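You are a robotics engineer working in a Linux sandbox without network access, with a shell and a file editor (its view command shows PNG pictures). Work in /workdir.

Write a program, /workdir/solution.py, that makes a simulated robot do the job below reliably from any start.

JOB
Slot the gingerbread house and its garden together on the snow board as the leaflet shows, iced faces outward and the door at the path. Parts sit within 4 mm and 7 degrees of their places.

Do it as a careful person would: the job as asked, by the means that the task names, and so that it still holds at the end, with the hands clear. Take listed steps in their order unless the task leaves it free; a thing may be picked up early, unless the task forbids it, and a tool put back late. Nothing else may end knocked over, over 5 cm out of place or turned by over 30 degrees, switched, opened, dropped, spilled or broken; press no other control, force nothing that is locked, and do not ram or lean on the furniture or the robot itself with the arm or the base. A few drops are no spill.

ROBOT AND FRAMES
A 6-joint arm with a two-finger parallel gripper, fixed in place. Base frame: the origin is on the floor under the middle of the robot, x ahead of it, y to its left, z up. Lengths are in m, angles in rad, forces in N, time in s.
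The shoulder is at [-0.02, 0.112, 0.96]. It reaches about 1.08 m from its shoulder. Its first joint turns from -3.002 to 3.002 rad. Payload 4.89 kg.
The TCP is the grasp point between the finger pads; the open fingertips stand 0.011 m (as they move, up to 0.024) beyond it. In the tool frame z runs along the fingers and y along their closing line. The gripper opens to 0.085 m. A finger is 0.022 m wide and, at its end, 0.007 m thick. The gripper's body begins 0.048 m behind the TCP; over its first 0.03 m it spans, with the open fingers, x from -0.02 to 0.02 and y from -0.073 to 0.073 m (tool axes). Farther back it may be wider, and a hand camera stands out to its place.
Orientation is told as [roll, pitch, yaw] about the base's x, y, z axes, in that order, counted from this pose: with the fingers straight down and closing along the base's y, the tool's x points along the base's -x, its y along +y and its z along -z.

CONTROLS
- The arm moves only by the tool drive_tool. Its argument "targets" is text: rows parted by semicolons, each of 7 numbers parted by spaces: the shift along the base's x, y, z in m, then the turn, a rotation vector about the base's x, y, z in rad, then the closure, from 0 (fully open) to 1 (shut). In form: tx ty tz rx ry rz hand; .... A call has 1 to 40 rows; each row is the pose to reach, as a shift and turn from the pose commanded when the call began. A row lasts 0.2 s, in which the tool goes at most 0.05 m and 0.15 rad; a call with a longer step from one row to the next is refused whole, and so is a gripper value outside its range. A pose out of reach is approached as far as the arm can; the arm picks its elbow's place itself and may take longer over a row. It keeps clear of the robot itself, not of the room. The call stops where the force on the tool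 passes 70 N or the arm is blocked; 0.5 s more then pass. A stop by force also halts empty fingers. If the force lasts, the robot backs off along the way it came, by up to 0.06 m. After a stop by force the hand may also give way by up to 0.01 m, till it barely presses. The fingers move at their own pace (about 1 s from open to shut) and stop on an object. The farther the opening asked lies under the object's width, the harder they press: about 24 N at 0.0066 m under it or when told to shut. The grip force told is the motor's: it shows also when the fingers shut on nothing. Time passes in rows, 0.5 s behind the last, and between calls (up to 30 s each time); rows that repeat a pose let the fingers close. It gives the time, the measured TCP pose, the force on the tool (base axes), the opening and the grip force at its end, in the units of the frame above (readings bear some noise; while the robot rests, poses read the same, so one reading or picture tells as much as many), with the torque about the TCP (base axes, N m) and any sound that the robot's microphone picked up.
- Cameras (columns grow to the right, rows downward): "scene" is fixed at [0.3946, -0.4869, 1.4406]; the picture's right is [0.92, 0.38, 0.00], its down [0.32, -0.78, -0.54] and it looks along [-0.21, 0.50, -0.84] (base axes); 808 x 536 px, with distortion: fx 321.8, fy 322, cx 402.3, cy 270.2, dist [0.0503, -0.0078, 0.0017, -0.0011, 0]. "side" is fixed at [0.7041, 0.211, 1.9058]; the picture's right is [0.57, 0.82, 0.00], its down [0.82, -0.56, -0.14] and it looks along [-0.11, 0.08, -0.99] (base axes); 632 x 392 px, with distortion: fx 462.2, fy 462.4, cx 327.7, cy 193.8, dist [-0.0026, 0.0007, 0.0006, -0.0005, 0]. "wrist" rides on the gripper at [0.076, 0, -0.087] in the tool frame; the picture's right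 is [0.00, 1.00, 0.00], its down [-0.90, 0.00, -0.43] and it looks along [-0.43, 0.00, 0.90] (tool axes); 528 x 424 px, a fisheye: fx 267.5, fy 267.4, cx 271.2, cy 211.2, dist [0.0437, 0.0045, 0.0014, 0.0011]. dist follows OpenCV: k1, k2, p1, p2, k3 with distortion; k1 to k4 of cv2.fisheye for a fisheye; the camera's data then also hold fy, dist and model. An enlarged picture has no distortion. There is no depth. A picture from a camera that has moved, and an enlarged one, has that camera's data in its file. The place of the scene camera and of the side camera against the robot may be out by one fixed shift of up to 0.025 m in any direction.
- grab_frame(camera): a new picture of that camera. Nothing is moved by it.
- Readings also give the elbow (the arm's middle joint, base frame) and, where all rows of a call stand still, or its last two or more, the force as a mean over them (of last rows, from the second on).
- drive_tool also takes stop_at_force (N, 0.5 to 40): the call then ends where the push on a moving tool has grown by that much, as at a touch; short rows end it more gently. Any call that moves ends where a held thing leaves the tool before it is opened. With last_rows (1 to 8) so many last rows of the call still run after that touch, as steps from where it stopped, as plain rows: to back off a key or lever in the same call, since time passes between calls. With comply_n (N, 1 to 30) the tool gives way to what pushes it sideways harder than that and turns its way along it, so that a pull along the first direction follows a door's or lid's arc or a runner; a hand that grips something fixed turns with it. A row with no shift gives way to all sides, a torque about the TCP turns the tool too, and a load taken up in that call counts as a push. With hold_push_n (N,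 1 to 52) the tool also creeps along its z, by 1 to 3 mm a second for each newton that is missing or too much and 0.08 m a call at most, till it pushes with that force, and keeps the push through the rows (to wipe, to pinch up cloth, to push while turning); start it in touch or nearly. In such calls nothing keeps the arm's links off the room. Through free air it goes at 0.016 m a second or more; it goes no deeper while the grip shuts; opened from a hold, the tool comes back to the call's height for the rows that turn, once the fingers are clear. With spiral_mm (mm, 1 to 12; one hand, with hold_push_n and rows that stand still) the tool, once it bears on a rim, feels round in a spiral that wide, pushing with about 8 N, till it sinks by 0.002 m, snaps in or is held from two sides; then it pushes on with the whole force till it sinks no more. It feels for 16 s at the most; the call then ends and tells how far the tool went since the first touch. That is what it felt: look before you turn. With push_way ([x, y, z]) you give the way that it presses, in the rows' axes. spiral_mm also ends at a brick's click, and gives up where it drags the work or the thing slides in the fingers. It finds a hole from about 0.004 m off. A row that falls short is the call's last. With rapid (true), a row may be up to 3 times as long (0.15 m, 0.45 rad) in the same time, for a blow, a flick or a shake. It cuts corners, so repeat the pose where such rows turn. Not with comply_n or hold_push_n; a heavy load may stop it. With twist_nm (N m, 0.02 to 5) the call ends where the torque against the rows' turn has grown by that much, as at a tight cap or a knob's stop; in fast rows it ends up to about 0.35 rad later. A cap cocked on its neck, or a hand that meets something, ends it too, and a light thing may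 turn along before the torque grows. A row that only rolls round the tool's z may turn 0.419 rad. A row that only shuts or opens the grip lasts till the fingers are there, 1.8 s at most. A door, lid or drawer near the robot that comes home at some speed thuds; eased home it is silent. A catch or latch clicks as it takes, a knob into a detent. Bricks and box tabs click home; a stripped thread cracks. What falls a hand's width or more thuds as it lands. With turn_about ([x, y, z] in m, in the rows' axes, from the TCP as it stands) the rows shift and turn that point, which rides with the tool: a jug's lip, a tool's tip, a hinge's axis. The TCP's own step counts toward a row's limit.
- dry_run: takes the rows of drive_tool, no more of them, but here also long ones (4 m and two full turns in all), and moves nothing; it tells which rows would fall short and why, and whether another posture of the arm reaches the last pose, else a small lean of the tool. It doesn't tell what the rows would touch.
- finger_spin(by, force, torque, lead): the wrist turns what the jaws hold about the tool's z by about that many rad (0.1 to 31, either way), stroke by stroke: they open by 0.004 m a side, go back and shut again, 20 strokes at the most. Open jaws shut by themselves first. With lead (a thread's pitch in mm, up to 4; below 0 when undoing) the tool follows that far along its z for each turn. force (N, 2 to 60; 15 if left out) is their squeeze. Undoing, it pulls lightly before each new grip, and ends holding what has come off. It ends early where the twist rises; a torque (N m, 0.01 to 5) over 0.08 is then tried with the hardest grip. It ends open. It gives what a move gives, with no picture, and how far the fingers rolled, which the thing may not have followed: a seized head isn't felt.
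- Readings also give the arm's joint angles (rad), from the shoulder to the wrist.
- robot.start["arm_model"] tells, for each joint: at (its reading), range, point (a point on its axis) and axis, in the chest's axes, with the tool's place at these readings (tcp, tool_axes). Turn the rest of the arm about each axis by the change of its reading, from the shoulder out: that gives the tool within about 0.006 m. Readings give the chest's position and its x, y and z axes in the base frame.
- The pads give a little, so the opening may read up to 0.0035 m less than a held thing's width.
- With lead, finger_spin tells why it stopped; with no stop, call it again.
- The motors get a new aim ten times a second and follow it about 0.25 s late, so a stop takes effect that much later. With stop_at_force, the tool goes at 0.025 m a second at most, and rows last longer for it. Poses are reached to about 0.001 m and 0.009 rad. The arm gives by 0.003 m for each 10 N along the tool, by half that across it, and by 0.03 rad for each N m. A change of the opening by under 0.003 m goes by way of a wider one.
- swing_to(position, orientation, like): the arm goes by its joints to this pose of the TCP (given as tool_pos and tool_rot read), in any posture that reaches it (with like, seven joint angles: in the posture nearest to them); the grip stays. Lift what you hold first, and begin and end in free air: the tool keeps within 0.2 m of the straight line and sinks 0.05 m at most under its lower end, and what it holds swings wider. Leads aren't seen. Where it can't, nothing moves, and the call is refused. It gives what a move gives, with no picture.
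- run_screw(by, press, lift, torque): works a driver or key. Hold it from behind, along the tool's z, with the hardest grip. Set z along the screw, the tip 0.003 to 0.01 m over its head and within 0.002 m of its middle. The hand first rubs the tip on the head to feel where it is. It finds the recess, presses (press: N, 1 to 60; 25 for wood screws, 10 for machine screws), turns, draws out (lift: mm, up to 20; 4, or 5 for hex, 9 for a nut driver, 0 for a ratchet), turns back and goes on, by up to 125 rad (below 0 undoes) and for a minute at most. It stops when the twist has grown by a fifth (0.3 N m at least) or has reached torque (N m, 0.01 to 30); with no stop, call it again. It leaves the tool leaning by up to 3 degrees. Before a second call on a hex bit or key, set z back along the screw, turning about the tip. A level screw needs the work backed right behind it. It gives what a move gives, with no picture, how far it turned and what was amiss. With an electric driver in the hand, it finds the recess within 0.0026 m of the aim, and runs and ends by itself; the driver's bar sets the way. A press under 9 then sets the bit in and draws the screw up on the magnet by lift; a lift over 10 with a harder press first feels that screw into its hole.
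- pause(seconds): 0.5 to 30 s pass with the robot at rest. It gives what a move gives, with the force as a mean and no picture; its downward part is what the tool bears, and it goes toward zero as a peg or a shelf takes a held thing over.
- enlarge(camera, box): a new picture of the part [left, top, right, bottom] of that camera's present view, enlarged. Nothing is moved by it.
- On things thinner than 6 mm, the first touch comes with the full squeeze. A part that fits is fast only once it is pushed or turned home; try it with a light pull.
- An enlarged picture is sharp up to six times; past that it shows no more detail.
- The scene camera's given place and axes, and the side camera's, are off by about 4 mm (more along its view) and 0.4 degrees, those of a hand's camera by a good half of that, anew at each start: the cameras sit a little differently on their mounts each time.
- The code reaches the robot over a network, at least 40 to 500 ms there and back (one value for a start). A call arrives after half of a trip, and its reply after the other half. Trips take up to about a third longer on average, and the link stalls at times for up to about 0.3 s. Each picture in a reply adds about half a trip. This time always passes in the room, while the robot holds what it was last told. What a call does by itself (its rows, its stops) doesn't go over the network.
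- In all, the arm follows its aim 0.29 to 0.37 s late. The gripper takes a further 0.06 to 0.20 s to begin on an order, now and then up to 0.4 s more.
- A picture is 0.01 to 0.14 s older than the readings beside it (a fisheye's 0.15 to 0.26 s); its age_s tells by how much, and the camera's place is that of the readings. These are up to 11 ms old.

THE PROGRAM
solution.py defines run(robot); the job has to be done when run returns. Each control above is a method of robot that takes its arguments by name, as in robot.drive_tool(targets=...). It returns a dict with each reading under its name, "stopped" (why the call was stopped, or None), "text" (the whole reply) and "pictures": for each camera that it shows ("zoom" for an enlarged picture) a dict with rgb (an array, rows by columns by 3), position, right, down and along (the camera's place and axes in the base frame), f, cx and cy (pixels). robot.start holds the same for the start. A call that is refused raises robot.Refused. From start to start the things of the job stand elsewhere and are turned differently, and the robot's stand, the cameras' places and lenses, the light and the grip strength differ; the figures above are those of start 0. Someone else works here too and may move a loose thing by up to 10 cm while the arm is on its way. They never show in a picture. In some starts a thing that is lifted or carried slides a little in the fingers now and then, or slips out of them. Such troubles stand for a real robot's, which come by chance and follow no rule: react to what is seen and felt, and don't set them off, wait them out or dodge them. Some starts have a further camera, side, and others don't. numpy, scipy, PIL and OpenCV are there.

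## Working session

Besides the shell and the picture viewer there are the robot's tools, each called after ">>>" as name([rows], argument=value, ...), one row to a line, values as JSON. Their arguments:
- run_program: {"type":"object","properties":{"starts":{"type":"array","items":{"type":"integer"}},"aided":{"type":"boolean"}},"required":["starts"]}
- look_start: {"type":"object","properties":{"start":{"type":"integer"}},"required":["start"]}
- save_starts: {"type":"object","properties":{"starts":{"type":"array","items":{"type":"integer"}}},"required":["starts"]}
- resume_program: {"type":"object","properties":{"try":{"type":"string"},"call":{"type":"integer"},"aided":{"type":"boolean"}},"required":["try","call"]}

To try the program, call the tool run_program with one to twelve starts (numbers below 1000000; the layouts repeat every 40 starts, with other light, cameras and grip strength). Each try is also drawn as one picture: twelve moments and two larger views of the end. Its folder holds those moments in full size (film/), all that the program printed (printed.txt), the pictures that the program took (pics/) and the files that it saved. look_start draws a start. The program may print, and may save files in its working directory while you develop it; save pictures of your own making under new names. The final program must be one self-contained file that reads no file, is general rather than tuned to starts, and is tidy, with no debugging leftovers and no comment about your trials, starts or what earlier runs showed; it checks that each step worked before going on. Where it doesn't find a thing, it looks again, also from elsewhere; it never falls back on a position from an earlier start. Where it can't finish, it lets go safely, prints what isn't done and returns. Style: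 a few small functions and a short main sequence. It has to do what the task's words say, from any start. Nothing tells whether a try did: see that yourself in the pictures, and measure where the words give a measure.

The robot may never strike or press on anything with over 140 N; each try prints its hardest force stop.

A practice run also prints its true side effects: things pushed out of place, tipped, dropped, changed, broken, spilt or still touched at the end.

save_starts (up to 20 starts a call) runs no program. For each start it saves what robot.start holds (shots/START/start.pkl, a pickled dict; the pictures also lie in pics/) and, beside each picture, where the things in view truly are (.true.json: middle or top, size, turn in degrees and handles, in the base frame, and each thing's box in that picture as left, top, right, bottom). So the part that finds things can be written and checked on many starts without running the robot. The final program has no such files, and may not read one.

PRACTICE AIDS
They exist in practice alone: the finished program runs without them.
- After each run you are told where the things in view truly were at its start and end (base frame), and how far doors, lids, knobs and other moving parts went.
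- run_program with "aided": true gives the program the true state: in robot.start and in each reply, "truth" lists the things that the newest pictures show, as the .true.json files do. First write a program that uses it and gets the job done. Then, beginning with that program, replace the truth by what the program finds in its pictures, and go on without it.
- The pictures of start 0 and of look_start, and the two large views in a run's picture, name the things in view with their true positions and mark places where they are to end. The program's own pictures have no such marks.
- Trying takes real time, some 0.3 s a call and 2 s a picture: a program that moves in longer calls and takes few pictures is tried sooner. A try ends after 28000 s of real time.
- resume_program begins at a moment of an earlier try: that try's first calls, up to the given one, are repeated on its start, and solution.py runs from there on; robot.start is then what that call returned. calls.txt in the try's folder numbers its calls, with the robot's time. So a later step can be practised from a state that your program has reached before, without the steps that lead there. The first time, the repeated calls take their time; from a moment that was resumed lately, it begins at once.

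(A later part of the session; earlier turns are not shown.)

```bash
cd /workdir; cat src/e_vision.py src/f_find.py
```

```text
# ---------------------------------------------------------------- seeing

TABLE_TINT = np.exp([-0.2, 0, 0.13])
VIEW_ERROR, POINT_WEIGHT = {'wrist': 0.1, 'scene': 0.5}, 0.1
Edges = namedtuple('Edges', 'points pixels normals found scale view')
Match = namedtuple('Match', 'share hits')


def ramp(values, start, end):
    return np.clip((values - start) / (end - start), 0, 1)


def sample(image, pixels):
    flat = np.float32(pixels).reshape(-1, 2)
    padded = np.pad(flat, ((0, 256 - len(flat) % 256), (0, 0))).reshape(-1, 256, 2)
    values = cv2.remap(image, padded, None, cv2.INTER_LINEAR, borderMode=cv2.BORDER_REPLICATE)
    return values.reshape(-1, *image.shape[2:])[:len(flat)].reshape(*pixels.shape[:-1], *image.shape[2:])


class Eye:
    """A camera, with its error of place and its colour cast."""

    def __init__(self, arm, name):
        self.arm, self.name, self.mount, self.balance = arm, name, np.eye(4), np.ones(3)
        self.whole = View(self, arm.robot.start['pictures'][name])

    def look(self, point=None, radius=None):
        """A new view: the whole picture, or enlarged round the point."""
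        if point is None:
            return View(self, self.arm.robot.grab_frame(camera=self.name)['pictures'][self.name])
        camera = (self.arm.pose @ CAMERA if self.name == 'wrist' else self.whole.told) @ self.mount
        size = np.array(self.whole.rgb.shape[1::-1])
        half = np.clip(self.whole.picture['f'] * np.arctan2(radius, norm(point - spot(camera))), 45, 190)
        centre = np.clip(self.whole.project(point, camera), half, size - half)
        window = [int(value) for value in (*(centre - half), *(centre + half))]
        return View(self, self.arm.robot.enlarge(camera=self.name, box=window)['pictures']['zoom'])

    def adapt(self, view, points):
        """Takes the colour cast from the blue of the table among these points."""
        colours = sample(view.rgb, view.project(points))[view.colour_at('table', points) > 0.3]
        if len(colours) > 20:
            self.balance = self.balance * TABLE_TINT / np.median(colours / colours[:, 1:2], 0)


class View:
    """One picture, with what each pixel's colour says about the stuff that it shows."""

    def __init__(self, eye, picture):
        self.eye, self.picture, self.tones = eye, picture, {}
        self.told = frame(1000 * np.array(picture['position']), picture['right'], picture['along'])
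        self.tool = self.told @ inv(CAMERA) if eye.name == 'wrist' else eye.arm.pose
        self.rgb = cv2.GaussianBlur(np.float32(picture['rgb'] * eye.balance), (0, 0), 0.5)
        self.free = self.arm_mask(eye.arm.beads(self.tool))

    def camera(self):
        return self.told @ self.eye.mount

    def project(self, points, camera=None):
        local, lens = apply(inv(self.camera() if camera is None else camera), points), self.picture
        radial, centre = norm(local[..., :2], axis=-1) + 1e-9, np.array([lens['cx'], lens['cy']])
        spread = radial / np.maximum(local[..., 2], 1e-3)
        if lens.get('model') == 'fisheye':
            angle, centre = np.arctan2(radial, local[..., 2]), centre - 0.5
            spread = angle * np.polyval([*lens['dist'][::-1], 1], angle ** 2)
        elif lens.get('model'):
            spread = spread * np.polyval([*lens['dist'][1::-1], 1], np.minimum(spread, 2) ** 2)
        return local[..., :2] * (spread / radial)[..., None] * (lens['f'], lens.get('fy', lens['f'])) + centre

    def tone(self, colour):
        """For each pixel, from 0 to 1, how well it goes with that colour."""
        if colour not in self.tones:
            red, green, blue = np.moveaxis(self.rgb + 3, 2, 0)
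            warmth, cold, bright = np.log(red / green), np.log(blue / green), np.percentile(red, 97)
            neutral = ramp(warmth, -0.15, -0.07) * ramp(warmth, 0.2, 0.12) * ramp(cold, -0.24, -0.14)
            self.tones[colour] = np.float32({
                'snow': lambda: np.minimum(red, blue) / bright,
                'table': lambda: ramp(warmth, -0.07, -0.14) * ramp(cold, 0.02, 0.07) * ramp(blue / bright, 0.25, 0.35),
                'wood': lambda: ramp(warmth - cold, 0.15, 0.4),
                'biscuit': lambda: ramp(warmth, 0.27, 0.42) + ramp(warmth, -0.1, -0.25) * ramp(cold, -0.1, -0.25),
                'icing': lambda: 1 - self.tone('biscuit'),
                'red': lambda: ramp(warmth + cold, 0.12, 0.6),
                'yellow': lambda: ramp(warmth + cold, -0.35, -0.6),
                'white': lambda: neutral * ramp(red / bright, 0.3, 0.7),
                'paper': lambda: ramp(warmth, -0.13, -0.03),
                'striped': lambda: np.maximum(self.tone('red'), self.tone('white')),
            }[colour]())
        return self.tones[colour]

    def arm_mask(self, beads):
        """1 for the pixels that show the room, 0 for those of the robot and the rim of the picture."""
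        mask = np.float32(cv2.erode(np.uint8(self.rgb.sum(2) > 6), np.ones((9, 9)), borderValue=0))
        in_front = apply(inv(self.camera()), beads[:, :3])[:, 2] > beads[:, 3]
        for *centre, radius in beads[in_front & ((beads[:, 3] < 17.5) | (self.eye.name != 'wrist'))]:
            rim = self.project(Ball(None, centre, radius + 0.7).contour(spot(self.camera()), radius / 2)[0])
            cv2.fillConvexPoly(mask, np.int32(np.clip(rim, -9000, 9000)), 0)
        return mask

    def shows(self, points, things=()):
        """Which points are in the picture and hidden neither by the hand nor by these things."""
        shown = sample(self.free, self.project(points)) > 0.9
        for thing in things:
            shown[shown] = ~thing.hides(points[shown], spot(self.camera()))
        return shown

    def colour_at(self, colour, points, things=()):
        """The tone at the points; NaN where they aren't in sight."""
        flat = points.reshape(-1, 3)
        tone = np.where(self.shows(flat, things), sample(self.tone(colour), self.project(flat)), np.nan)
        return tone.reshape(points.shape[:-1])

    def laid_out(self, colour, points, things):
        """The tone on a level grid of points; NaN where the hand or one of the things is in the way."""
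        eye, origin, grain = spot(self.camera()), points[0, 0], points[0, 1, 0] - points[0, 0, 0]
        covered = np.zeros(points.shape[:2], np.uint8)
        for corners in (apply(thing.pose, solid.corners) for thing in things for solid in thing.solids):
            if corners[:, 2].max() > origin[2] - 3:
                stretch = (eye[2] - origin[2]) / np.clip(eye[2] - corners[:, 2:], 20, eye[2] - origin[2])
                shadow = np.int32(np.round((eye + (corners - eye) * stretch - origin)[:, :2] / grain))
                cv2.fillConvexPoly(covered, cv2.convexHull(shadow), 1)
        return np.where(covered, np.nan, self.colour_at(colour, points))

    def outline(self, group, things):
        """The contours of the group, as far as they are in the picture."""
        for thing in group:
            for colour, points, outward in thing.outline(spot(self.camera()), [*group, *things]):
                shown = self.shows(points + 0.5 * outward)
                if shown.any():
                    yield colour, points[shown], outward[shown]

    def edges(self, colour, points, outward, reach):
        """Looks across the contour, as far as reach, for where the colour ends."""
        pixels = self.project(points)
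        normals = self.project(points + outward) - pixels
        scale, normals = norm(normals, axis=1), unit(normals)
        span = int(2 * max(reach * np.median(scale), 1.5))
        steps = np.arange(-span - 10, span + 11) / 2
        lines = pixels[:, None] + steps[:, None] * normals[:, None]
        fall = -6 * gaussian_filter1d(sample(self.tone(colour), lines), 2.2, axis=1, order=1)
        best = 10 + np.argmax((fall * np.exp(-(steps / (0.7 * span)) ** 2))[:, 10:-10], 1)
        rows, around = np.arange(len(points))[:, None], best[:, None] + np.arange(-7, 8)
        colours = sample(self.rgb, lines)
        change = unit(colours[rows, around[:, -2:]].mean(1) - colours[rows, around[:, :2]].mean(1))
        slope = np.sum(gaussian_filter1d(colours, 1.3, axis=1, order=1)[rows, around] * change[:, None], 2)
        peak = np.maximum(slope - 0.55 * slope[:, 3:-3].max(1, keepdims=True), 0) + 1e-9
        offset = np.sum(peak * steps[around], 1) / peak.sum(1)
        found = fall[rows[:, 0], best] > (0.1 if colour == 'snow' else 0.25)
        return Edges(points, pixels + offset[:, None] * normals, normals, found, np.maximum(scale, 1.5), self)


def shared_errors(edges, views):
    """Likely errors that many edge points have in common: a swollen contour, and a view that is off as a whole."""
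    swollen = block_diag(*[np.full((e.found.sum(), 1), 0.3) for e in edges])
    off = [np.vstack([e.normals[e.found] * (e.view is view) * VIEW_ERROR[view.eye.name] for e in edges])
           for view in views]
    return np.hstack([swollen, *off])


def solve(misses, shared, scale, loose, start):
    """Robust least squares for small changes, each as likely as its entry in loose says; gives what is left too."""
    values, steps, extra = start.copy(), np.diag(loose)[loose > 0], np.zeros(shared.shape[1])
    left = misses(values)
    slopes = np.column_stack([(misses(values + 1e-3 * step) - left) / 1e-3 for step in steps] + [shared])
    for _ in range(8):
        weighted = slopes.T * POINT_WEIGHT / (scale ** 2 + left ** 2)
        change = np.linalg.solve(weighted @ slopes + np.eye(len(weighted)),
                                 weighted @ left + np.append(values[loose > 0] / loose[loose > 0], extra))
        values, extra = values - change[:len(steps)] @ steps, extra - change[len(steps):]
        left = misses(values) + shared @ extra
    return values, left


def fit(group, views, things, loose, about=None, reaches=(3, 1.5, 1, 0.7), mount_loose=(0,) * 6, start=(0,) * 6):
    """Moves the group as one till its contours meet the edges in the views.

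    loose gives the likely error, and start a first guess, along and about (in degrees) the axes of the frame 'about'.
    Tells what share of the contour, and how many of its points, are then met.
    """
    about = group[0].pose if about is None else about
    eye, loose = views[0].eye, np.array([*loose, *mount_loose], float)
    homes, mount, total = [thing.pose for thing in group], eye.mount, np.pad(np.array(start, float), (0, 6))

    def placed(values):
        return about @ pose(values[:3], deg(values[3:6])) @ inv(about), mount @ pose(values[6:9], deg(values[9:]))

    def misses(values):
        motion, lens = placed(values)
        motion, lens = motion @ inv(placed(total)[0]), inv(eye.mount) @ lens
        return np.concatenate([
            (np.sum((e.view.project(apply(motion, e.points), e.view.camera() @ lens) - e.pixels) * e.normals, 1)
             / e.scale)[e.found] for e in edges])

    def adopt(values):
        motion, eye.mount = placed(values)
        for thing, home in zip(group, homes):
            thing.pose = motion @ home

    adopt(total)
    for reach in reaches:
        edges = [view.edges(*contour, reach) for view in views for contour in view.outline(group, things)]
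        if sum(e.found.sum() for e in edges) < 12:
            return Match(0, 0)
        total, left = solve(misses, shared_errors(edges, views), 0.3 * reach, loose, total)
        adopt(total)
    hits = np.sum(abs(left) < 0.4)
    return Match(hits / (10 + sum(len(e.found) for e in edges)), hits)


def best_change(score, ranges, rounds, count, seed=0):
    """The pose within the ranges (shifts, and turns in degrees) that scores best among ever narrower samples."""
    kept, chance = np.zeros((1, 6)), np.random.default_rng(seed)
    for width in 0.5 ** np.arange(rounds):
        changes = np.vstack([kept, np.resize(kept, (count, 6)) + width * chance.uniform(-1, 1, (count, 6)) * ranges])
        poses = np.tile(np.eye(4), (len(changes), 1, 1))
        poses[:, :3, :3], poses[:, :3, 3] = Rotation.from_rotvec(deg(changes[:, 3:])).as_matrix(), changes[:, :3]
        order = np.argsort(-np.concatenate([score(part) for part in np.array_split(poses, count // 500)]), kind='stable')
        kept = changes[order[:count // 100]]
    return poses[order[0]]


def moved(poses, points):
    """The points as each of the poses has them."""
    return points @ poses[:, :3, :3].transpose(0, 2, 1) + poses[:, None, :3, 3]


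def realign(group, views, things, about, ranges, blur):
    """The change, within the ranges along and about the axes of 'about', by which the contours stand out best."""
    contours = []
    for view in views:
        for colour, points, outward in view.outline(group, things):
            points, outward = points[::2], outward[::2]
            scale = np.median(norm(view.project(points + outward) - view.project(points), axis=1))
            contours.append((view, cv2.GaussianBlur(view.tone(colour), (0, 0), blur * scale),
                             np.vstack([points - 0.9 * blur * outward, points + 1.8 * blur * outward])))

    def contrast(changes):
        scores = np.zeros(len(changes))
        for view, tone, sides in contours:
            pixels = view.project(moved(about @ changes @ inv(about), sides)).reshape(len(changes), 2, -1, 2)
            scores -= np.sum(np.diff(sample(tone, pixels), axis=1)[:, 0] * sample(view.free, pixels).min(1), 1)
        return scores

    best = best_change(contrast, ranges, 3, 1500)
    return [*spot(best), *np.degrees(turn_of(best))]


def follow(group, views, things, about, loose, searches, blur=1.2):
    """Fits the group where it is believed to be, or where a search within given ranges meets clearly more of it.

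    Returns the share of the contour that is met.
    """
    homes, others = [thing.pose for thing in group], [thing for thing in things if thing not in group]
    match = fit(group, views, others, loose, about)
    for ranges in searches:
        rivals = [Thing(thing.kind, home) for thing, home in zip(group, homes)]
        rival = fit(rivals, views, others, np.maximum(loose, np.divide(ranges, 3)), about, (2.5 * blur, 3, 1.5, 1, 0.7),
                    start=realign(rivals, views, others, about, ranges, blur))
        if rival.hits > 1.03 * match.hits + 5 and rival.share > match.share + 0.02:
            match = rival
            for thing, better in zip(group, rivals):
                thing.pose = better.pose
    return match.share


def in_sight(thing, eye, things, beads):
    """Points and outward directions of the thing's contour that the eye would see past the balls."""
    _, points, outward = zip(*thing.outline(eye, things))
    points, outward = np.vstack(points), np.vstack(outward)
    centres, radii = beads[:, :3] - eye, beads[:, 3]
    depth = unit(points - eye) @ centres.T
    hidden = ((norm(centres, axis=1) ** 2 - depth ** 2 < radii ** 2) & (depth > 2.2 * radii)
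              & (depth < norm(points - eye, axis=1)[:, None])).any(1)
    return points[~hidden], outward[~hidden]


def doubt(thing, contours, about, loose):
    """The largest error to expect of a point of the thing, once fitted to what hand and fixed camera see."""
    def levers(points, ways):
        return np.hstack([ways, deg(np.cross(points, ways))])

    slopes = np.vstack([levers(apply(inv(about), points), outward @ about[:3, :3]) for points, outward in contours])
    offsets = block_diag(*[2 * error * outward for (_, outward), error in zip(contours, VIEW_ERROR.values())])
    slopes = np.hstack([slopes * loose, offsets])
    covariance = inv(np.eye(slopes.shape[1]) + 0.5 * slopes.T @ slopes)[:6, :6]
    body = apply(inv(about) @ thing.pose, thing.beads()[:, :3])
    errors = np.vstack([levers(body, np.tile(axis, (len(body), 1))) for axis in (X, Y, Z)]) * loose
    return np.sqrt(np.max(np.sum(errors @ covariance * errors, 1)))

# ---------------------------------------------------------------- finding

Footprint = namedtuple('Footprint', 'colour rings height base least')
FOOTPRINTS = {
    'board': Footprint('snow', np.split(SHAPES['board'][0].start, 8), THICK, np.eye(4), 0.2),
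    'rack': Footprint('wood', [box(0, 0, 150, 190)], THICK, np.eye(4), 0.5),
    'leaflet': Footprint('paper', [box(0, 0, 420, 194)], 0, spin(Z, 90) @ STAND, 0.1),
    'roof': Footprint('wood', [box(0, 0, 96, 128)], 7, shift(z=-7), 0.35),
    'stick': Footprint('red', [box(0, 0, 12, 110)], 14, STAND, 0.17),
    'lollipop': Footprint('red', [circle(9)], 9, np.eye(4), 0.35),
}
LYING = (6, 6, 0.3, 0.1, 0.1, 4)


def mean_seen(values, axis=None, unseen=0.0):
    """The mean of what isn't NaN, drawn toward the value for the unseen where little was seen."""
    return (np.nansum(values, axis) + 0.01 * unseen) / (np.sum(~np.isnan(values), axis) + 0.01)


def stencil(rings, yaw, grain):
    """A footprint as weights: what lies just inside its outline counts for it, what lies outside against."""
    margin = np.clip(np.ptp(rings[0], axis=0).min() / 8, 5, 12)
    half = int((norm(rings[0], axis=1).max() + margin) / grain) + 1
    inside = np.zeros((2 * half + 1,) * 2, np.uint8)
    cv2.fillPoly(inside, [np.int32(16 * (np.dot(ring, spin(Z, -yaw)[:2, :2]) / grain + half)) for ring in rings],
                 1, shift=4)
    depth, gap = (cv2.distanceTransform(mask, cv2.DIST_L2, 3) * grain for mask in (inside, 1 - inside))
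    inner, outer = inside * np.where(depth < 2 * margin, 1, 0.3), (gap > 0) & (gap < margin + grain)
    return np.float32(inner / inner.sum() - outer / outer.sum())


def mosaic(colour, views, things, centre, half, grain):
    """A level grid of points round the centre, and the tone there by all views, the nearer counting more."""
    steps = np.arange(-half, half + 1, grain)
    points = centre + np.dstack(np.meshgrid(steps, steps, [0]))
    tones = np.array([view.laid_out(colour, points, things) for view in views])
    weights = np.array([(400 / norm(points - spot(view.camera()), axis=2)) ** 4 for view in views]) * ~np.isnan(tones)
    return points, np.float32((np.nansum(tones * weights, 0) + 0.25e-3) / (weights.sum(0) + 1e-3))


def table_top(views, centre):
    """The outline of the blue table."""
    points, tone = mosaic('table', views, [], centre, 800, 5)
    blue = cv2.morphologyEx(np.uint8(tone > 0.6), cv2.MORPH_OPEN, np.ones((3, 3)))
    outline = max(cv2.findContours(blue, cv2.RETR_EXTERNAL, cv2.CHAIN_APPROX_SIMPLE)[0], key=cv2.contourArea)
    columns, rows = cv2.approxPolyDP(cv2.convexHull(outline), 1.5, True)[:, 0].T
    return Prism('table', points[rows, columns, :2], (centre[2] - 1000, centre[2] + 1000))


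def search(kind, views, things, centre, half, yaws=range(0, 180, 4), within=None):
    """The best match for a footprint on the table round the centre, in what the things don't hide, or None."""
    colour, rings, height, base, least = FOOTPRINTS[kind]
    grain = 2 if kind == 'lollipop' else 3
    points, tone = mosaic(colour, views, things, centre + height * Z, half, grain)
    if within:
        outline = np.int32((within.start - points[0, 0, :2]) / grain)
        tone *= cv2.fillConvexPoly(np.zeros_like(tone), outline, 1)
    best = least, None
    for yaw in yaws if kind != 'lollipop' else [0]:
        _, score, _, (column, row) = cv2.minMaxLoc(cv2.filter2D(tone, -1, stencil(rings, yaw, grain)))
        if score > best[0]:
            best = score, Thing(kind, pose(points[row, column]) @ spin(Z, yaw) @ base)
    return best[1]


def turn_roof(roof, views, things):
    """Turns the roof's frame so that its scallops hang toward +x."""
    options = [roof.pose, roof.pose @ spin(Z, 180)]
    roof.pose = max(options, key=lambda option: mean_seen(
        [view.colour_at('icing', apply(option, SCALLOPS.points), things) for view in views]))


def examine_lollipop(lollipop, views, things, tilts=(81, 70, 58, 92, 104)):
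    """Fits the ball, then turns the stick onto the white line in the views; returns the share of contour that is met.

    On the snow board the line shows only by its shaded sides. The first of the tilts is the likeliest.
    """
    ball = Thing('ball', pose(spot(lollipop.pose)))
    fit([ball], views, things, (6, 6, 3, 0, 0, 0), reaches=(6, 3))
    options = [ball.pose @ spin(Z, yaw) @ spin(Y, tilt) for yaw in range(0, 360, 2) for tilt in tilts]
    lines, contrasts = moved(np.array(options), grid([0], [0], np.arange(-12, -45, -3))), []
    for view in views:
        across = unit(np.cross(lines[:, :1] - lines[:, 1:2], lines - spot(view.camera())))
        white, bright = (view.colour_at(colour, lines + np.multiply.outer((0, width, -width), across), things)
                         for colour, width in (('white', 4.5), ('snow', 2.3)))
        contrasts.append(white[0] - white[1:].mean(0) + 2 * (bright[0] - bright[1:].max(0)))
    scores = mean_seen(contrasts, 0).mean(1) + 0.05 * (np.arange(len(options)) % len(tilts) == 0)
    lollipop.pose = options[np.argmax(scores)]
    return fit([lollipop], views, things, (2, 2, 2, 6, 6, 0), reaches=(3, 1.5, 1)).share


def examine(thing, views, things):
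    """Works out exactly how a roughly found thing lies; returns the share of its contour that is met."""
    others = [other for other in things if other is not thing]
    level = pose(thing.middle())
    if thing.kind == 'lollipop':
        return examine_lollipop(thing, views, others)
    if thing.kind == 'stick':
        return fit([thing], views, others, (6, 6, 3, 0.1, 0.1, 4), level, (6, 3, 1.5, 1)).share
    if thing.kind != 'roof':
        return fit([thing], views, others, LYING, level, (6, 3, 1.5, 1)).share
    panel = Thing('panel', thing.pose)
    fit([panel], views, others, LYING, level, (6, 3, 1.5))
    thing.pose = panel.pose
    turn_roof(thing, views, others)
    return fit([thing], views, others, LYING, level, (1.5, 1)).share


def stock(rack, view, things):
    """The rack's plates, all fitted to a view from the front; fir and gable are told apart later."""
    plates = [Thing(kind, rack.pose @ shift(0, RACK_ROWS[kind.split()[-1]], -SUNK) @ STAND, rack)
              for kind in ('fence', 'pointed fir', 'wall', 'window gable')]
    return plates if fit([rack, *plates], [view], things, LYING, reaches=(10, 6, 3, 1.5, 1)).share > 0.3 else None


def window_in(gable, view, things):
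    panes = apply(gable.pose, grid(range(-12, 13, 3), range(22, 46, 3), [4]))
    return mean_seen(view.colour_at('yellow', panes, things))


def fork_in(fir, view, things):
    """How much better the forked outline meets the picture than the pointed one."""
    others = [other for other in things if other is not fir]
    forked, pointed = (fit([Thing(kind, fir.pose)], [view], others, (0.5,) * 6, reaches=(1.5, 1)).share
                       for kind in ('forked fir', 'pointed fir'))
    return forked - pointed



def evidence(view, colour, gaps, things, centre):
    """For each pixel: 1 where the colour shows, gaps in it closed; -1.5 where not; 0 where known things stand."""
    tone = ramp(view.tone(colour) + (view.tone('yellow') if colour == 'biscuit' else 0), 0.1, 0.45)
    size = int(gaps * norm(view.project(centre + np.eye(3)) - view.project(centre), axis=1).max()) | 1
    tone = cv2.morphologyEx(tone, cv2.MORPH_CLOSE, cv2.getStructuringElement(cv2.MORPH_ELLIPSE, (min(size, 61),) * 2))
    free = view.free.copy()
    for thing in things:
        for solid in thing.solids if thing.kind not in ('board', 'rack') else []:
            corners = np.int32(np.clip(view.project(apply(thing.pose, solid.corners)), -9000, 9000))
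            cv2.fillConvexPoly(free, cv2.convexHull(corners), 0)
    return (2.5 * tone - 1.5) * cv2.erode(free, np.ones((5, 5)))


def fallen_poses(thing, views, things, centre, half=200, grain=3):
    """Rough poses in which the thing fills the space round the centre that all views show in its colour."""
    colour, gaps = {'stick': ('red', 16), 'lollipop': ('red', 5)}.get(thing.kind, ('biscuit', 6))
    origin, shape = centre - (half, half, grain), np.array([2 * half, 2 * half, 150]) // grain
    cells = origin + grain * np.indices(shape).reshape(3, -1).T
    votes = np.mean([sample(evidence(view, colour, gaps, things, centre), view.project(cells)) for view in views], 0)
    for other in things:
        votes[other.distance(cells, 0) < -1] = -1.5
    votes[cells[:, 2] < centre[2]] = -1.5
    votes = votes.reshape(shape)
    solid = thing.solids[0]
    body = grid(*[np.linspace(low + 2, high - 2, int((high - low) ** 0.55)) for low, high in zip(solid.low, solid.high)])
    body = body[solid.distance(body) < -1] - (solid.low + solid.high) / 2
    heap = gaussian_filter(np.maximum(votes - 0.2, 0), thing.radius() / 3 / grain)
    middle = origin + grain * np.array(np.unravel_index(np.argmax(heap), shape))

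    def filled(poses):
        index = np.clip(np.int32((moved(poses, body) + middle - origin) / grain + 0.5), 0, shape - 1)
        return votes[index[..., 0], index[..., 1], index[..., 2]].mean(1)

    return [pose(middle) @ best_change(filled, [0.6 * thing.radius()] * 3 + [tilt, tilt, 180], 7, 8000, seed)
            @ pose(-(solid.low + solid.high) / 2) for seed, tilt in enumerate((0, 25, 180, 180))]


def turned_over(thing, axis):
    """The thing's pose after half a turn about one of its axes through its middle."""
    middle = inv(thing.pose) @ pose(thing.middle()) @ pose(turn=turn_of(thing.pose))
    return thing.pose @ middle @ spin(axis, 180) @ inv(middle)


def examine_fallen(thing, views, things):
    """Works out exactly how a thing lies that may lie in any way; tells how well it then meets the views."""
    if thing.kind == 'lollipop':
        examine_lollipop(thing, views, things, (81, 92, 104, 70, 58, 45, 30, 15))
        return fit([thing], views, things, (1, 1, 1, 3, 3, 0))
    loose = (4, 4, 4, 5, 5, 0.01 if thing.kind == 'stick' else 5)
    match = fit([thing], views, things, loose, reaches=(8, 5, 3, 1.5, 1))
    if thing.kind == 'stick':
        thing.pose = frame(spot(thing.pose), np.cross(Z, thing.pose[:3, 2]), thing.pose[:3, 2])
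    return match


def icing_on(plate, views, things):
    """Above 0 if the plate's icing is on the face where it is believed to be, below 0 if it is on the other."""
    solid, vote = plate.solids[0], 0
    face = grid(*[np.arange(low, high, 1.3) for low, high in zip(solid.low[:2], solid.high)], [0])
    face = face[solid.distance(face) < -3]
    for view in views:
        side = unit(spot(view.camera()) - plate.middle()) @ plate.pose[:3, 2]
        plain = view.colour_at('biscuit', apply(plate.pose, face + np.sign(side) * 4 * Z), things)
        vote += side * abs(side) * np.nansum(0.92 - plain)
    return vote
```

```bash
cd /workdir; cat src/g_scout.py
```

```text
# ---------------------------------------------------------------- getting about and keeping track

LOOSE_KINDS = {'roof': 2, 'stick': 1, 'lollipop': 2}
ONE_SIDED = ('wall', 'window gable', 'door gable')


class Dropped(Exception):
    """The held thing has left the fingers."""


class Scout:
    """Moves the hand about among the things, and finds out where they are."""

    def __init__(self, robot):
        self.arm = Arm(robot)
        self.wrist, self.scene = Eye(self.arm, 'wrist'), Eye(self.arm, 'scene')
        self.planner = Planner(self.arm)
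        self.things, self.table = self.planner.things, self.planner.table
        self.board = self.top = self.held = self.hold = self.first_hold = self.grip = None
        self.scene_works, self.anchors = False, {}

    def hand(self):
        """Balls that make up the hand and what it holds, in the tool frame."""
        load = [carried(self.hold, self.held.beads())] if self.held else []
        return np.vstack([gripper_beads(self.arm.width), *load])

    def holds(self, grip):
        return self.arm.squeeze > 0.7 and -2.5 < self.arm.width - grip.width < 2.5

    def check_grip(self):
        if self.held:
            self.held.pose = self.arm.pose @ self.hold
            if not self.holds(self.grip):
                raise Dropped

    def travel(self, target, opening=85):
        """Takes the tool, with what it holds, to the target by a free way; tells whether there was one.

        Empty fingers go in the narrower of their present and their new opening.
        """
        opening = self.arm.opening if self.held else opening
        if opening < self.arm.opening:
            self.arm.open_to(opening)
        way = self.planner.way(self.arm.aim, target, self.hand(), self.held)
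        if way is None:
            return False
        arrived = self.arm.move(*way)
        self.check_grip()
        if not arrived:
            raise Trouble('the arm was stopped on its way')
        if opening > self.arm.opening:
            self.arm.open_to(opening)
        return True

    def viewpoint(self, point, distance, yaw, lean):
        """A pose from which the hand camera looks at the point, turned and leaning about as asked."""
        for turn in (0, 15, -15, 30, -30):
            tool = spin(Z, yaw + turn) @ spin(Y, 180 + lean)
            camera = tool @ CAMERA
            tool = self.planner.raised(pose(point - distance * camera[:3, 2] - spot(camera)) @ tool)
            if abs(self.arm.posture(tool).roll) < ROLL_LIMIT - 8:
                break
        return tool

    def see(self, point, distance, yaw=0, lean=0, radius=None):
        """A view of the point, from farther off where the hand has no room that near."""
        for further in (0, 50, 100, 150):
            tool = self.viewpoint(point, distance + further, yaw, lean)
            if self.planner.gap([tool], np.vstack([FINGER_SWEEP, self.hand()]), self.held) >= ROOM and self.travel(tool):
                break
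        return self.wrist.look(point if radius else None, radius)

    def views_of(self, thing, facing):
        """Goes from one viewpoint to another that shows the thing anew, best along the axis; yields the views so far."""
        options = [self.viewpoint(thing.middle(), 230, yaw, lean) for yaw in range(0, 360, 45) for lean in (0, -20)]
        options = [tool for tool in options if self.planner.gap([tool], FINGER_SWEEP) >= ROOM]
        sights = np.reshape([unit(spot(tool @ CAMERA) - thing.middle()) for tool in options], (-1, 3))
        values = (0.3 + abs(sights @ facing)) * [
            len(in_sight(thing, spot(tool @ CAMERA), self.things, carried(tool, gripper_beads(85)))[0])
            * (1 - apart(tool, self.arm.aim)[1] / 500) for tool in options]
        views = []
        for _ in range(min(3, len(options))):
            best = np.argmax(values)
            values *= 1 - sights @ sights[best]
            if self.travel(options[best]):
                views.append(self.wrist.look(thing.middle(), thing.radius() + 40))
                yield views

    def on_board(self, x, y, z=-THICK):
        return apply(self.board.pose, (x, y, z))

    def on_table(self, point):
        return np.array([point[0], point[1], self.planner.level])

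    def others(self, thing):
        return [other for other in self.things if other is not thing]

    def find_board(self):
        for y in (250, 0, 500, -250):
            centre = self.on_table((700, y))
            self.wrist.adapt(self.see(centre, 480, lean=5), centre + grid(range(-200, 200, 10), range(-400, 400, 10), [0]))
            view = self.wrist.look()
            board = search('board', [view], [], centre, 450, range(-135, -44, 4))
            if board and fit([board], [view], [], (10, 10, 10, 0, 0, 4), reaches=(10, 5, 3)).share > 0.5:
                self.board = board
                self.things.append(board)
                return view
        raise Trouble('the snow board was not found')

    def calibrate(self, views, reaches):
        """Finds the board's place and the hand camera's error from views of the board from several sides."""
        match = fit([self.board], views, [], (10, 10, 10, 0, 0, 4), reaches=reaches, mount_loose=(4,) * 3 + (0.4,) * 3)
        if match.share < 0.6:
            raise Trouble('the views of the snow board do not agree')
        self.table.pose[2, 3] = self.on_board(0, 0)[2]

    def calibrate_scene(self, views):
        """Finds the error of the fixed camera from where it shows board and racks; tells whether that worked."""
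        seen = search('board', views, [], self.on_board(0, 0), 260, [heading(self.board.pose[:3, 0])])
        if seen is None:
            return False
        self.scene.mount = inv(views[0].told) @ pose(spot(self.board.pose) - spot(seen.pose)) @ views[0].told
        fixed = [thing for thing in self.things if thing.kind in ('board', 'rack') or thing.base]
        return [fit(group, views, self.things, (0,) * 6, reaches=reaches, mount_loose=(15,) * 3 + (0.4,) * 3)
                for group, reaches in (([self.board], (8, 5, 3)), (fixed, (3, 1.5, 1, 0.7)))][-1].share > 0.4

    def survey(self):
        wide, fixed, racks = [self.find_board()], [], []
        yaw = heading(self.board.pose[:3, 0])
        close = [self.see(self.on_board(0, 0, 0), distance, yaw + turn, lean, 150)
                 for turn, lean, distance in ((0, 0, 270), (120, -25, 270), (180, 0, 270), (90, 25, 300))]
        wide.append(self.see(self.on_board(0, 130), 350, yaw + 90, 10))
        self.calibrate(close, (8, 5, 3, 1.5, 1))
        self.scene.adapt(self.scene.whole, self.on_board(0, 0) + grid(range(-120, 300, 6), range(-400, 400, 6), [0]))
        for side in (1, -1):
            wide.append(self.see(self.on_board(side * 420, 40), 400, yaw + 90, 10))
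            fixed += [self.scene.look(self.on_board(x, 0), 170) for x in (0, -side * 230)]
            rack = search('rack', wide, self.things, self.on_board(side * 260, 0), 220, yaw + np.arange(-32, 33, 4))
            if rack is None:
                raise Trouble('a rack was not found')
            wide.append(self.see(spot(rack.pose), 300, yaw + 90))
            racks.append((rack, self.wrist.look(apply(rack.pose, (0, 20, 20)), 130)))
        self.calibrate(close + wide, (2, 1, 0.7))
        self.take_stock(racks)
        self.find_table(wide)
        leaflet = search('leaflet', wide, self.things, self.on_board(0, 260), 330, yaw + np.arange(-24, 25, 3))
        self.things += [leaflet] if leaflet else []
        self.find_loose(wide, self.on_board(0, 0), 660)
        self.scene_works = bool(self.calibrate_scene(fixed))

    def take_stock(self, racks):
        """Adds the racks with their plates, and tells the gables apart and the fir halves."""
        firs, gables = [], []
        for rack, view in racks:
            rack.pose[2, 3] = self.board.pose[2, 3]
            plates = stock(rack, view, self.things)
            if plates is None:
                raise Trouble('the plates in a rack were not recognised')
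            self.things += [rack, *plates]
            firs.append((fork_in(plates[1], view, self.things), plates[1]))
            gables.append((-window_in(plates[3], view, self.things), plates[3]))
        for kind, pair in (('forked fir', firs), ('door gable', gables)):
            thing = max(pair, key=lambda entry: entry[0])[1]
            thing.kind, thing.solids = kind, SHAPES[kind]

    def find_table(self, views):
        """Finds the table's outline roughly and its near edge exactly."""
        self.top = table_top(views, self.on_board(0, 0))
        self.table.pose = self.board.pose @ shift(0, apply(inv(self.board.pose), self.top.corners)[:, 1].min(), -THICK)
        fit([self.table], views, self.things, (0, 8, 0, 0, 0, 1), reaches=(12, 6, 3, 1.5))

    def find_loose(self, views, centre, half):
        """Adds those of the roofs, the stick and the lollipops that are still missing and show in the views."""
        for kind, count in LOOSE_KINDS.items():
            for _ in range(count - sum(thing.kind == kind for thing in self.things)):
                thing = search(kind, views, self.things, centre, half, within=self.top)
                if thing and examine(thing, views, self.things) > 0.15:
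                    self.things.append(thing)
                    if kind == 'stick' and not any(other.kind == 'rest' for other in self.things):
                        self.things.append(Thing('rest', frame(self.on_table(spot(thing.pose)), thing.pose[:3, 2], Z)))

    def stations(self, near):
        """Points on the table that cover it, the nearest first."""
        points = [self.on_board(x, y) for x in range(-420, 421, 210) for y in (-80, 160)]
        return sorted(points, key=lambda point: norm(point - near))

    def look_for(self, kind):
        """Looks over the whole table till all loose things of that kind are known."""
        for turn, centre in product((0, 70), self.stations(self.on_board(420, 0))):
            if sum(thing.kind == kind for thing in self.things) < LOOSE_KINDS.get(kind, 0):
                self.find_loose([self.see(centre, 340, heading(centre) + turn, 10)], centre, 300)

    def relocate(self, thing, guesses=()):
        """Finds a thing that fell or was moved: round its last place, at the guessed poses, then all over the table."""
        last, others = thing.pose, self.others(thing)
        for centre in [self.on_table(thing.middle()), *self.stations(thing.middle())]:
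            views = [self.see(centre, 340, heading(centre) + turn, -8, 210) for turn in (-135, -45, 45, 135)]
            rough = [Thing(thing.kind, where) for where in fallen_poses(thing, views, others, centre)]
            rivals = [Thing(thing.kind, where) for where in [last, *guesses, *[found.pose for found in rough]]]
            if thing.kind not in ('stick', 'lollipop'):
                rivals += [Thing(thing.kind, turned_over(found, axis)) for found in rough
                           for axis in ((X, Y, Z) if thing.kind == 'roof' else [Z])]
            matches = [examine_fallen(rival, views, others) for rival in rivals]
            match, rival = max(zip(matches, rivals), key=lambda pair: pair[0].hits * pair[0].share)
            if match.share > 0.25:
                thing.pose, thing.base, thing.lift = rival.pose, None, 26 * Z
                if self.confirm(thing):
                    return
        raise Trouble('the %s was not found again' % thing.kind)

    def confirm(self, thing):
        """Looks closely at a thing that was found again; tells whether it is there."""
        *_, views = [], *self.views_of(thing, thing.pose[:3, 2] if thing.kind not in ('stick', 'lollipop') else Z)
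        if not views or examine_fallen(thing, views, self.others(thing)).share < 0.45:
            return False
        if thing.kind in ONE_SIDED and icing_on(thing, views, self.others(thing)) < 0:
            thing.pose = turned_over(thing, Y)
        return True

    def track(self, base, view):
        """Makes up for the slight error with which the base, and what stands in it, appears in this view."""
        before, base.pose = base.pose, self.anchors.setdefault(base, base.pose)
        match = fit([base], [view], self.things, (0.4, 0.4, 0, 0, 0, 0.15), reaches=(1.5, 1, 0.7))
        for thing in self.things:
            if thing.base is base:
                thing.pose = base.pose @ inv(before) @ thing.pose
        return match

    def check_base(self, base):
        """Looks whether the board or a rack has been moved, and follows it."""
        views = [self.see(spot(base.pose), 380, heading(base.pose[:3, 0]) + turn, 10) for turn in (45, 135)]
        group = [base] + [thing for thing in self.things if thing.base is base]
        follow(group, views, self.things, base.pose, (1, 1, 0, 0, 0, 0.5), [(110, 110, 0, 0, 0, 25)], 5)
        self.anchors[base] = base.pose
```

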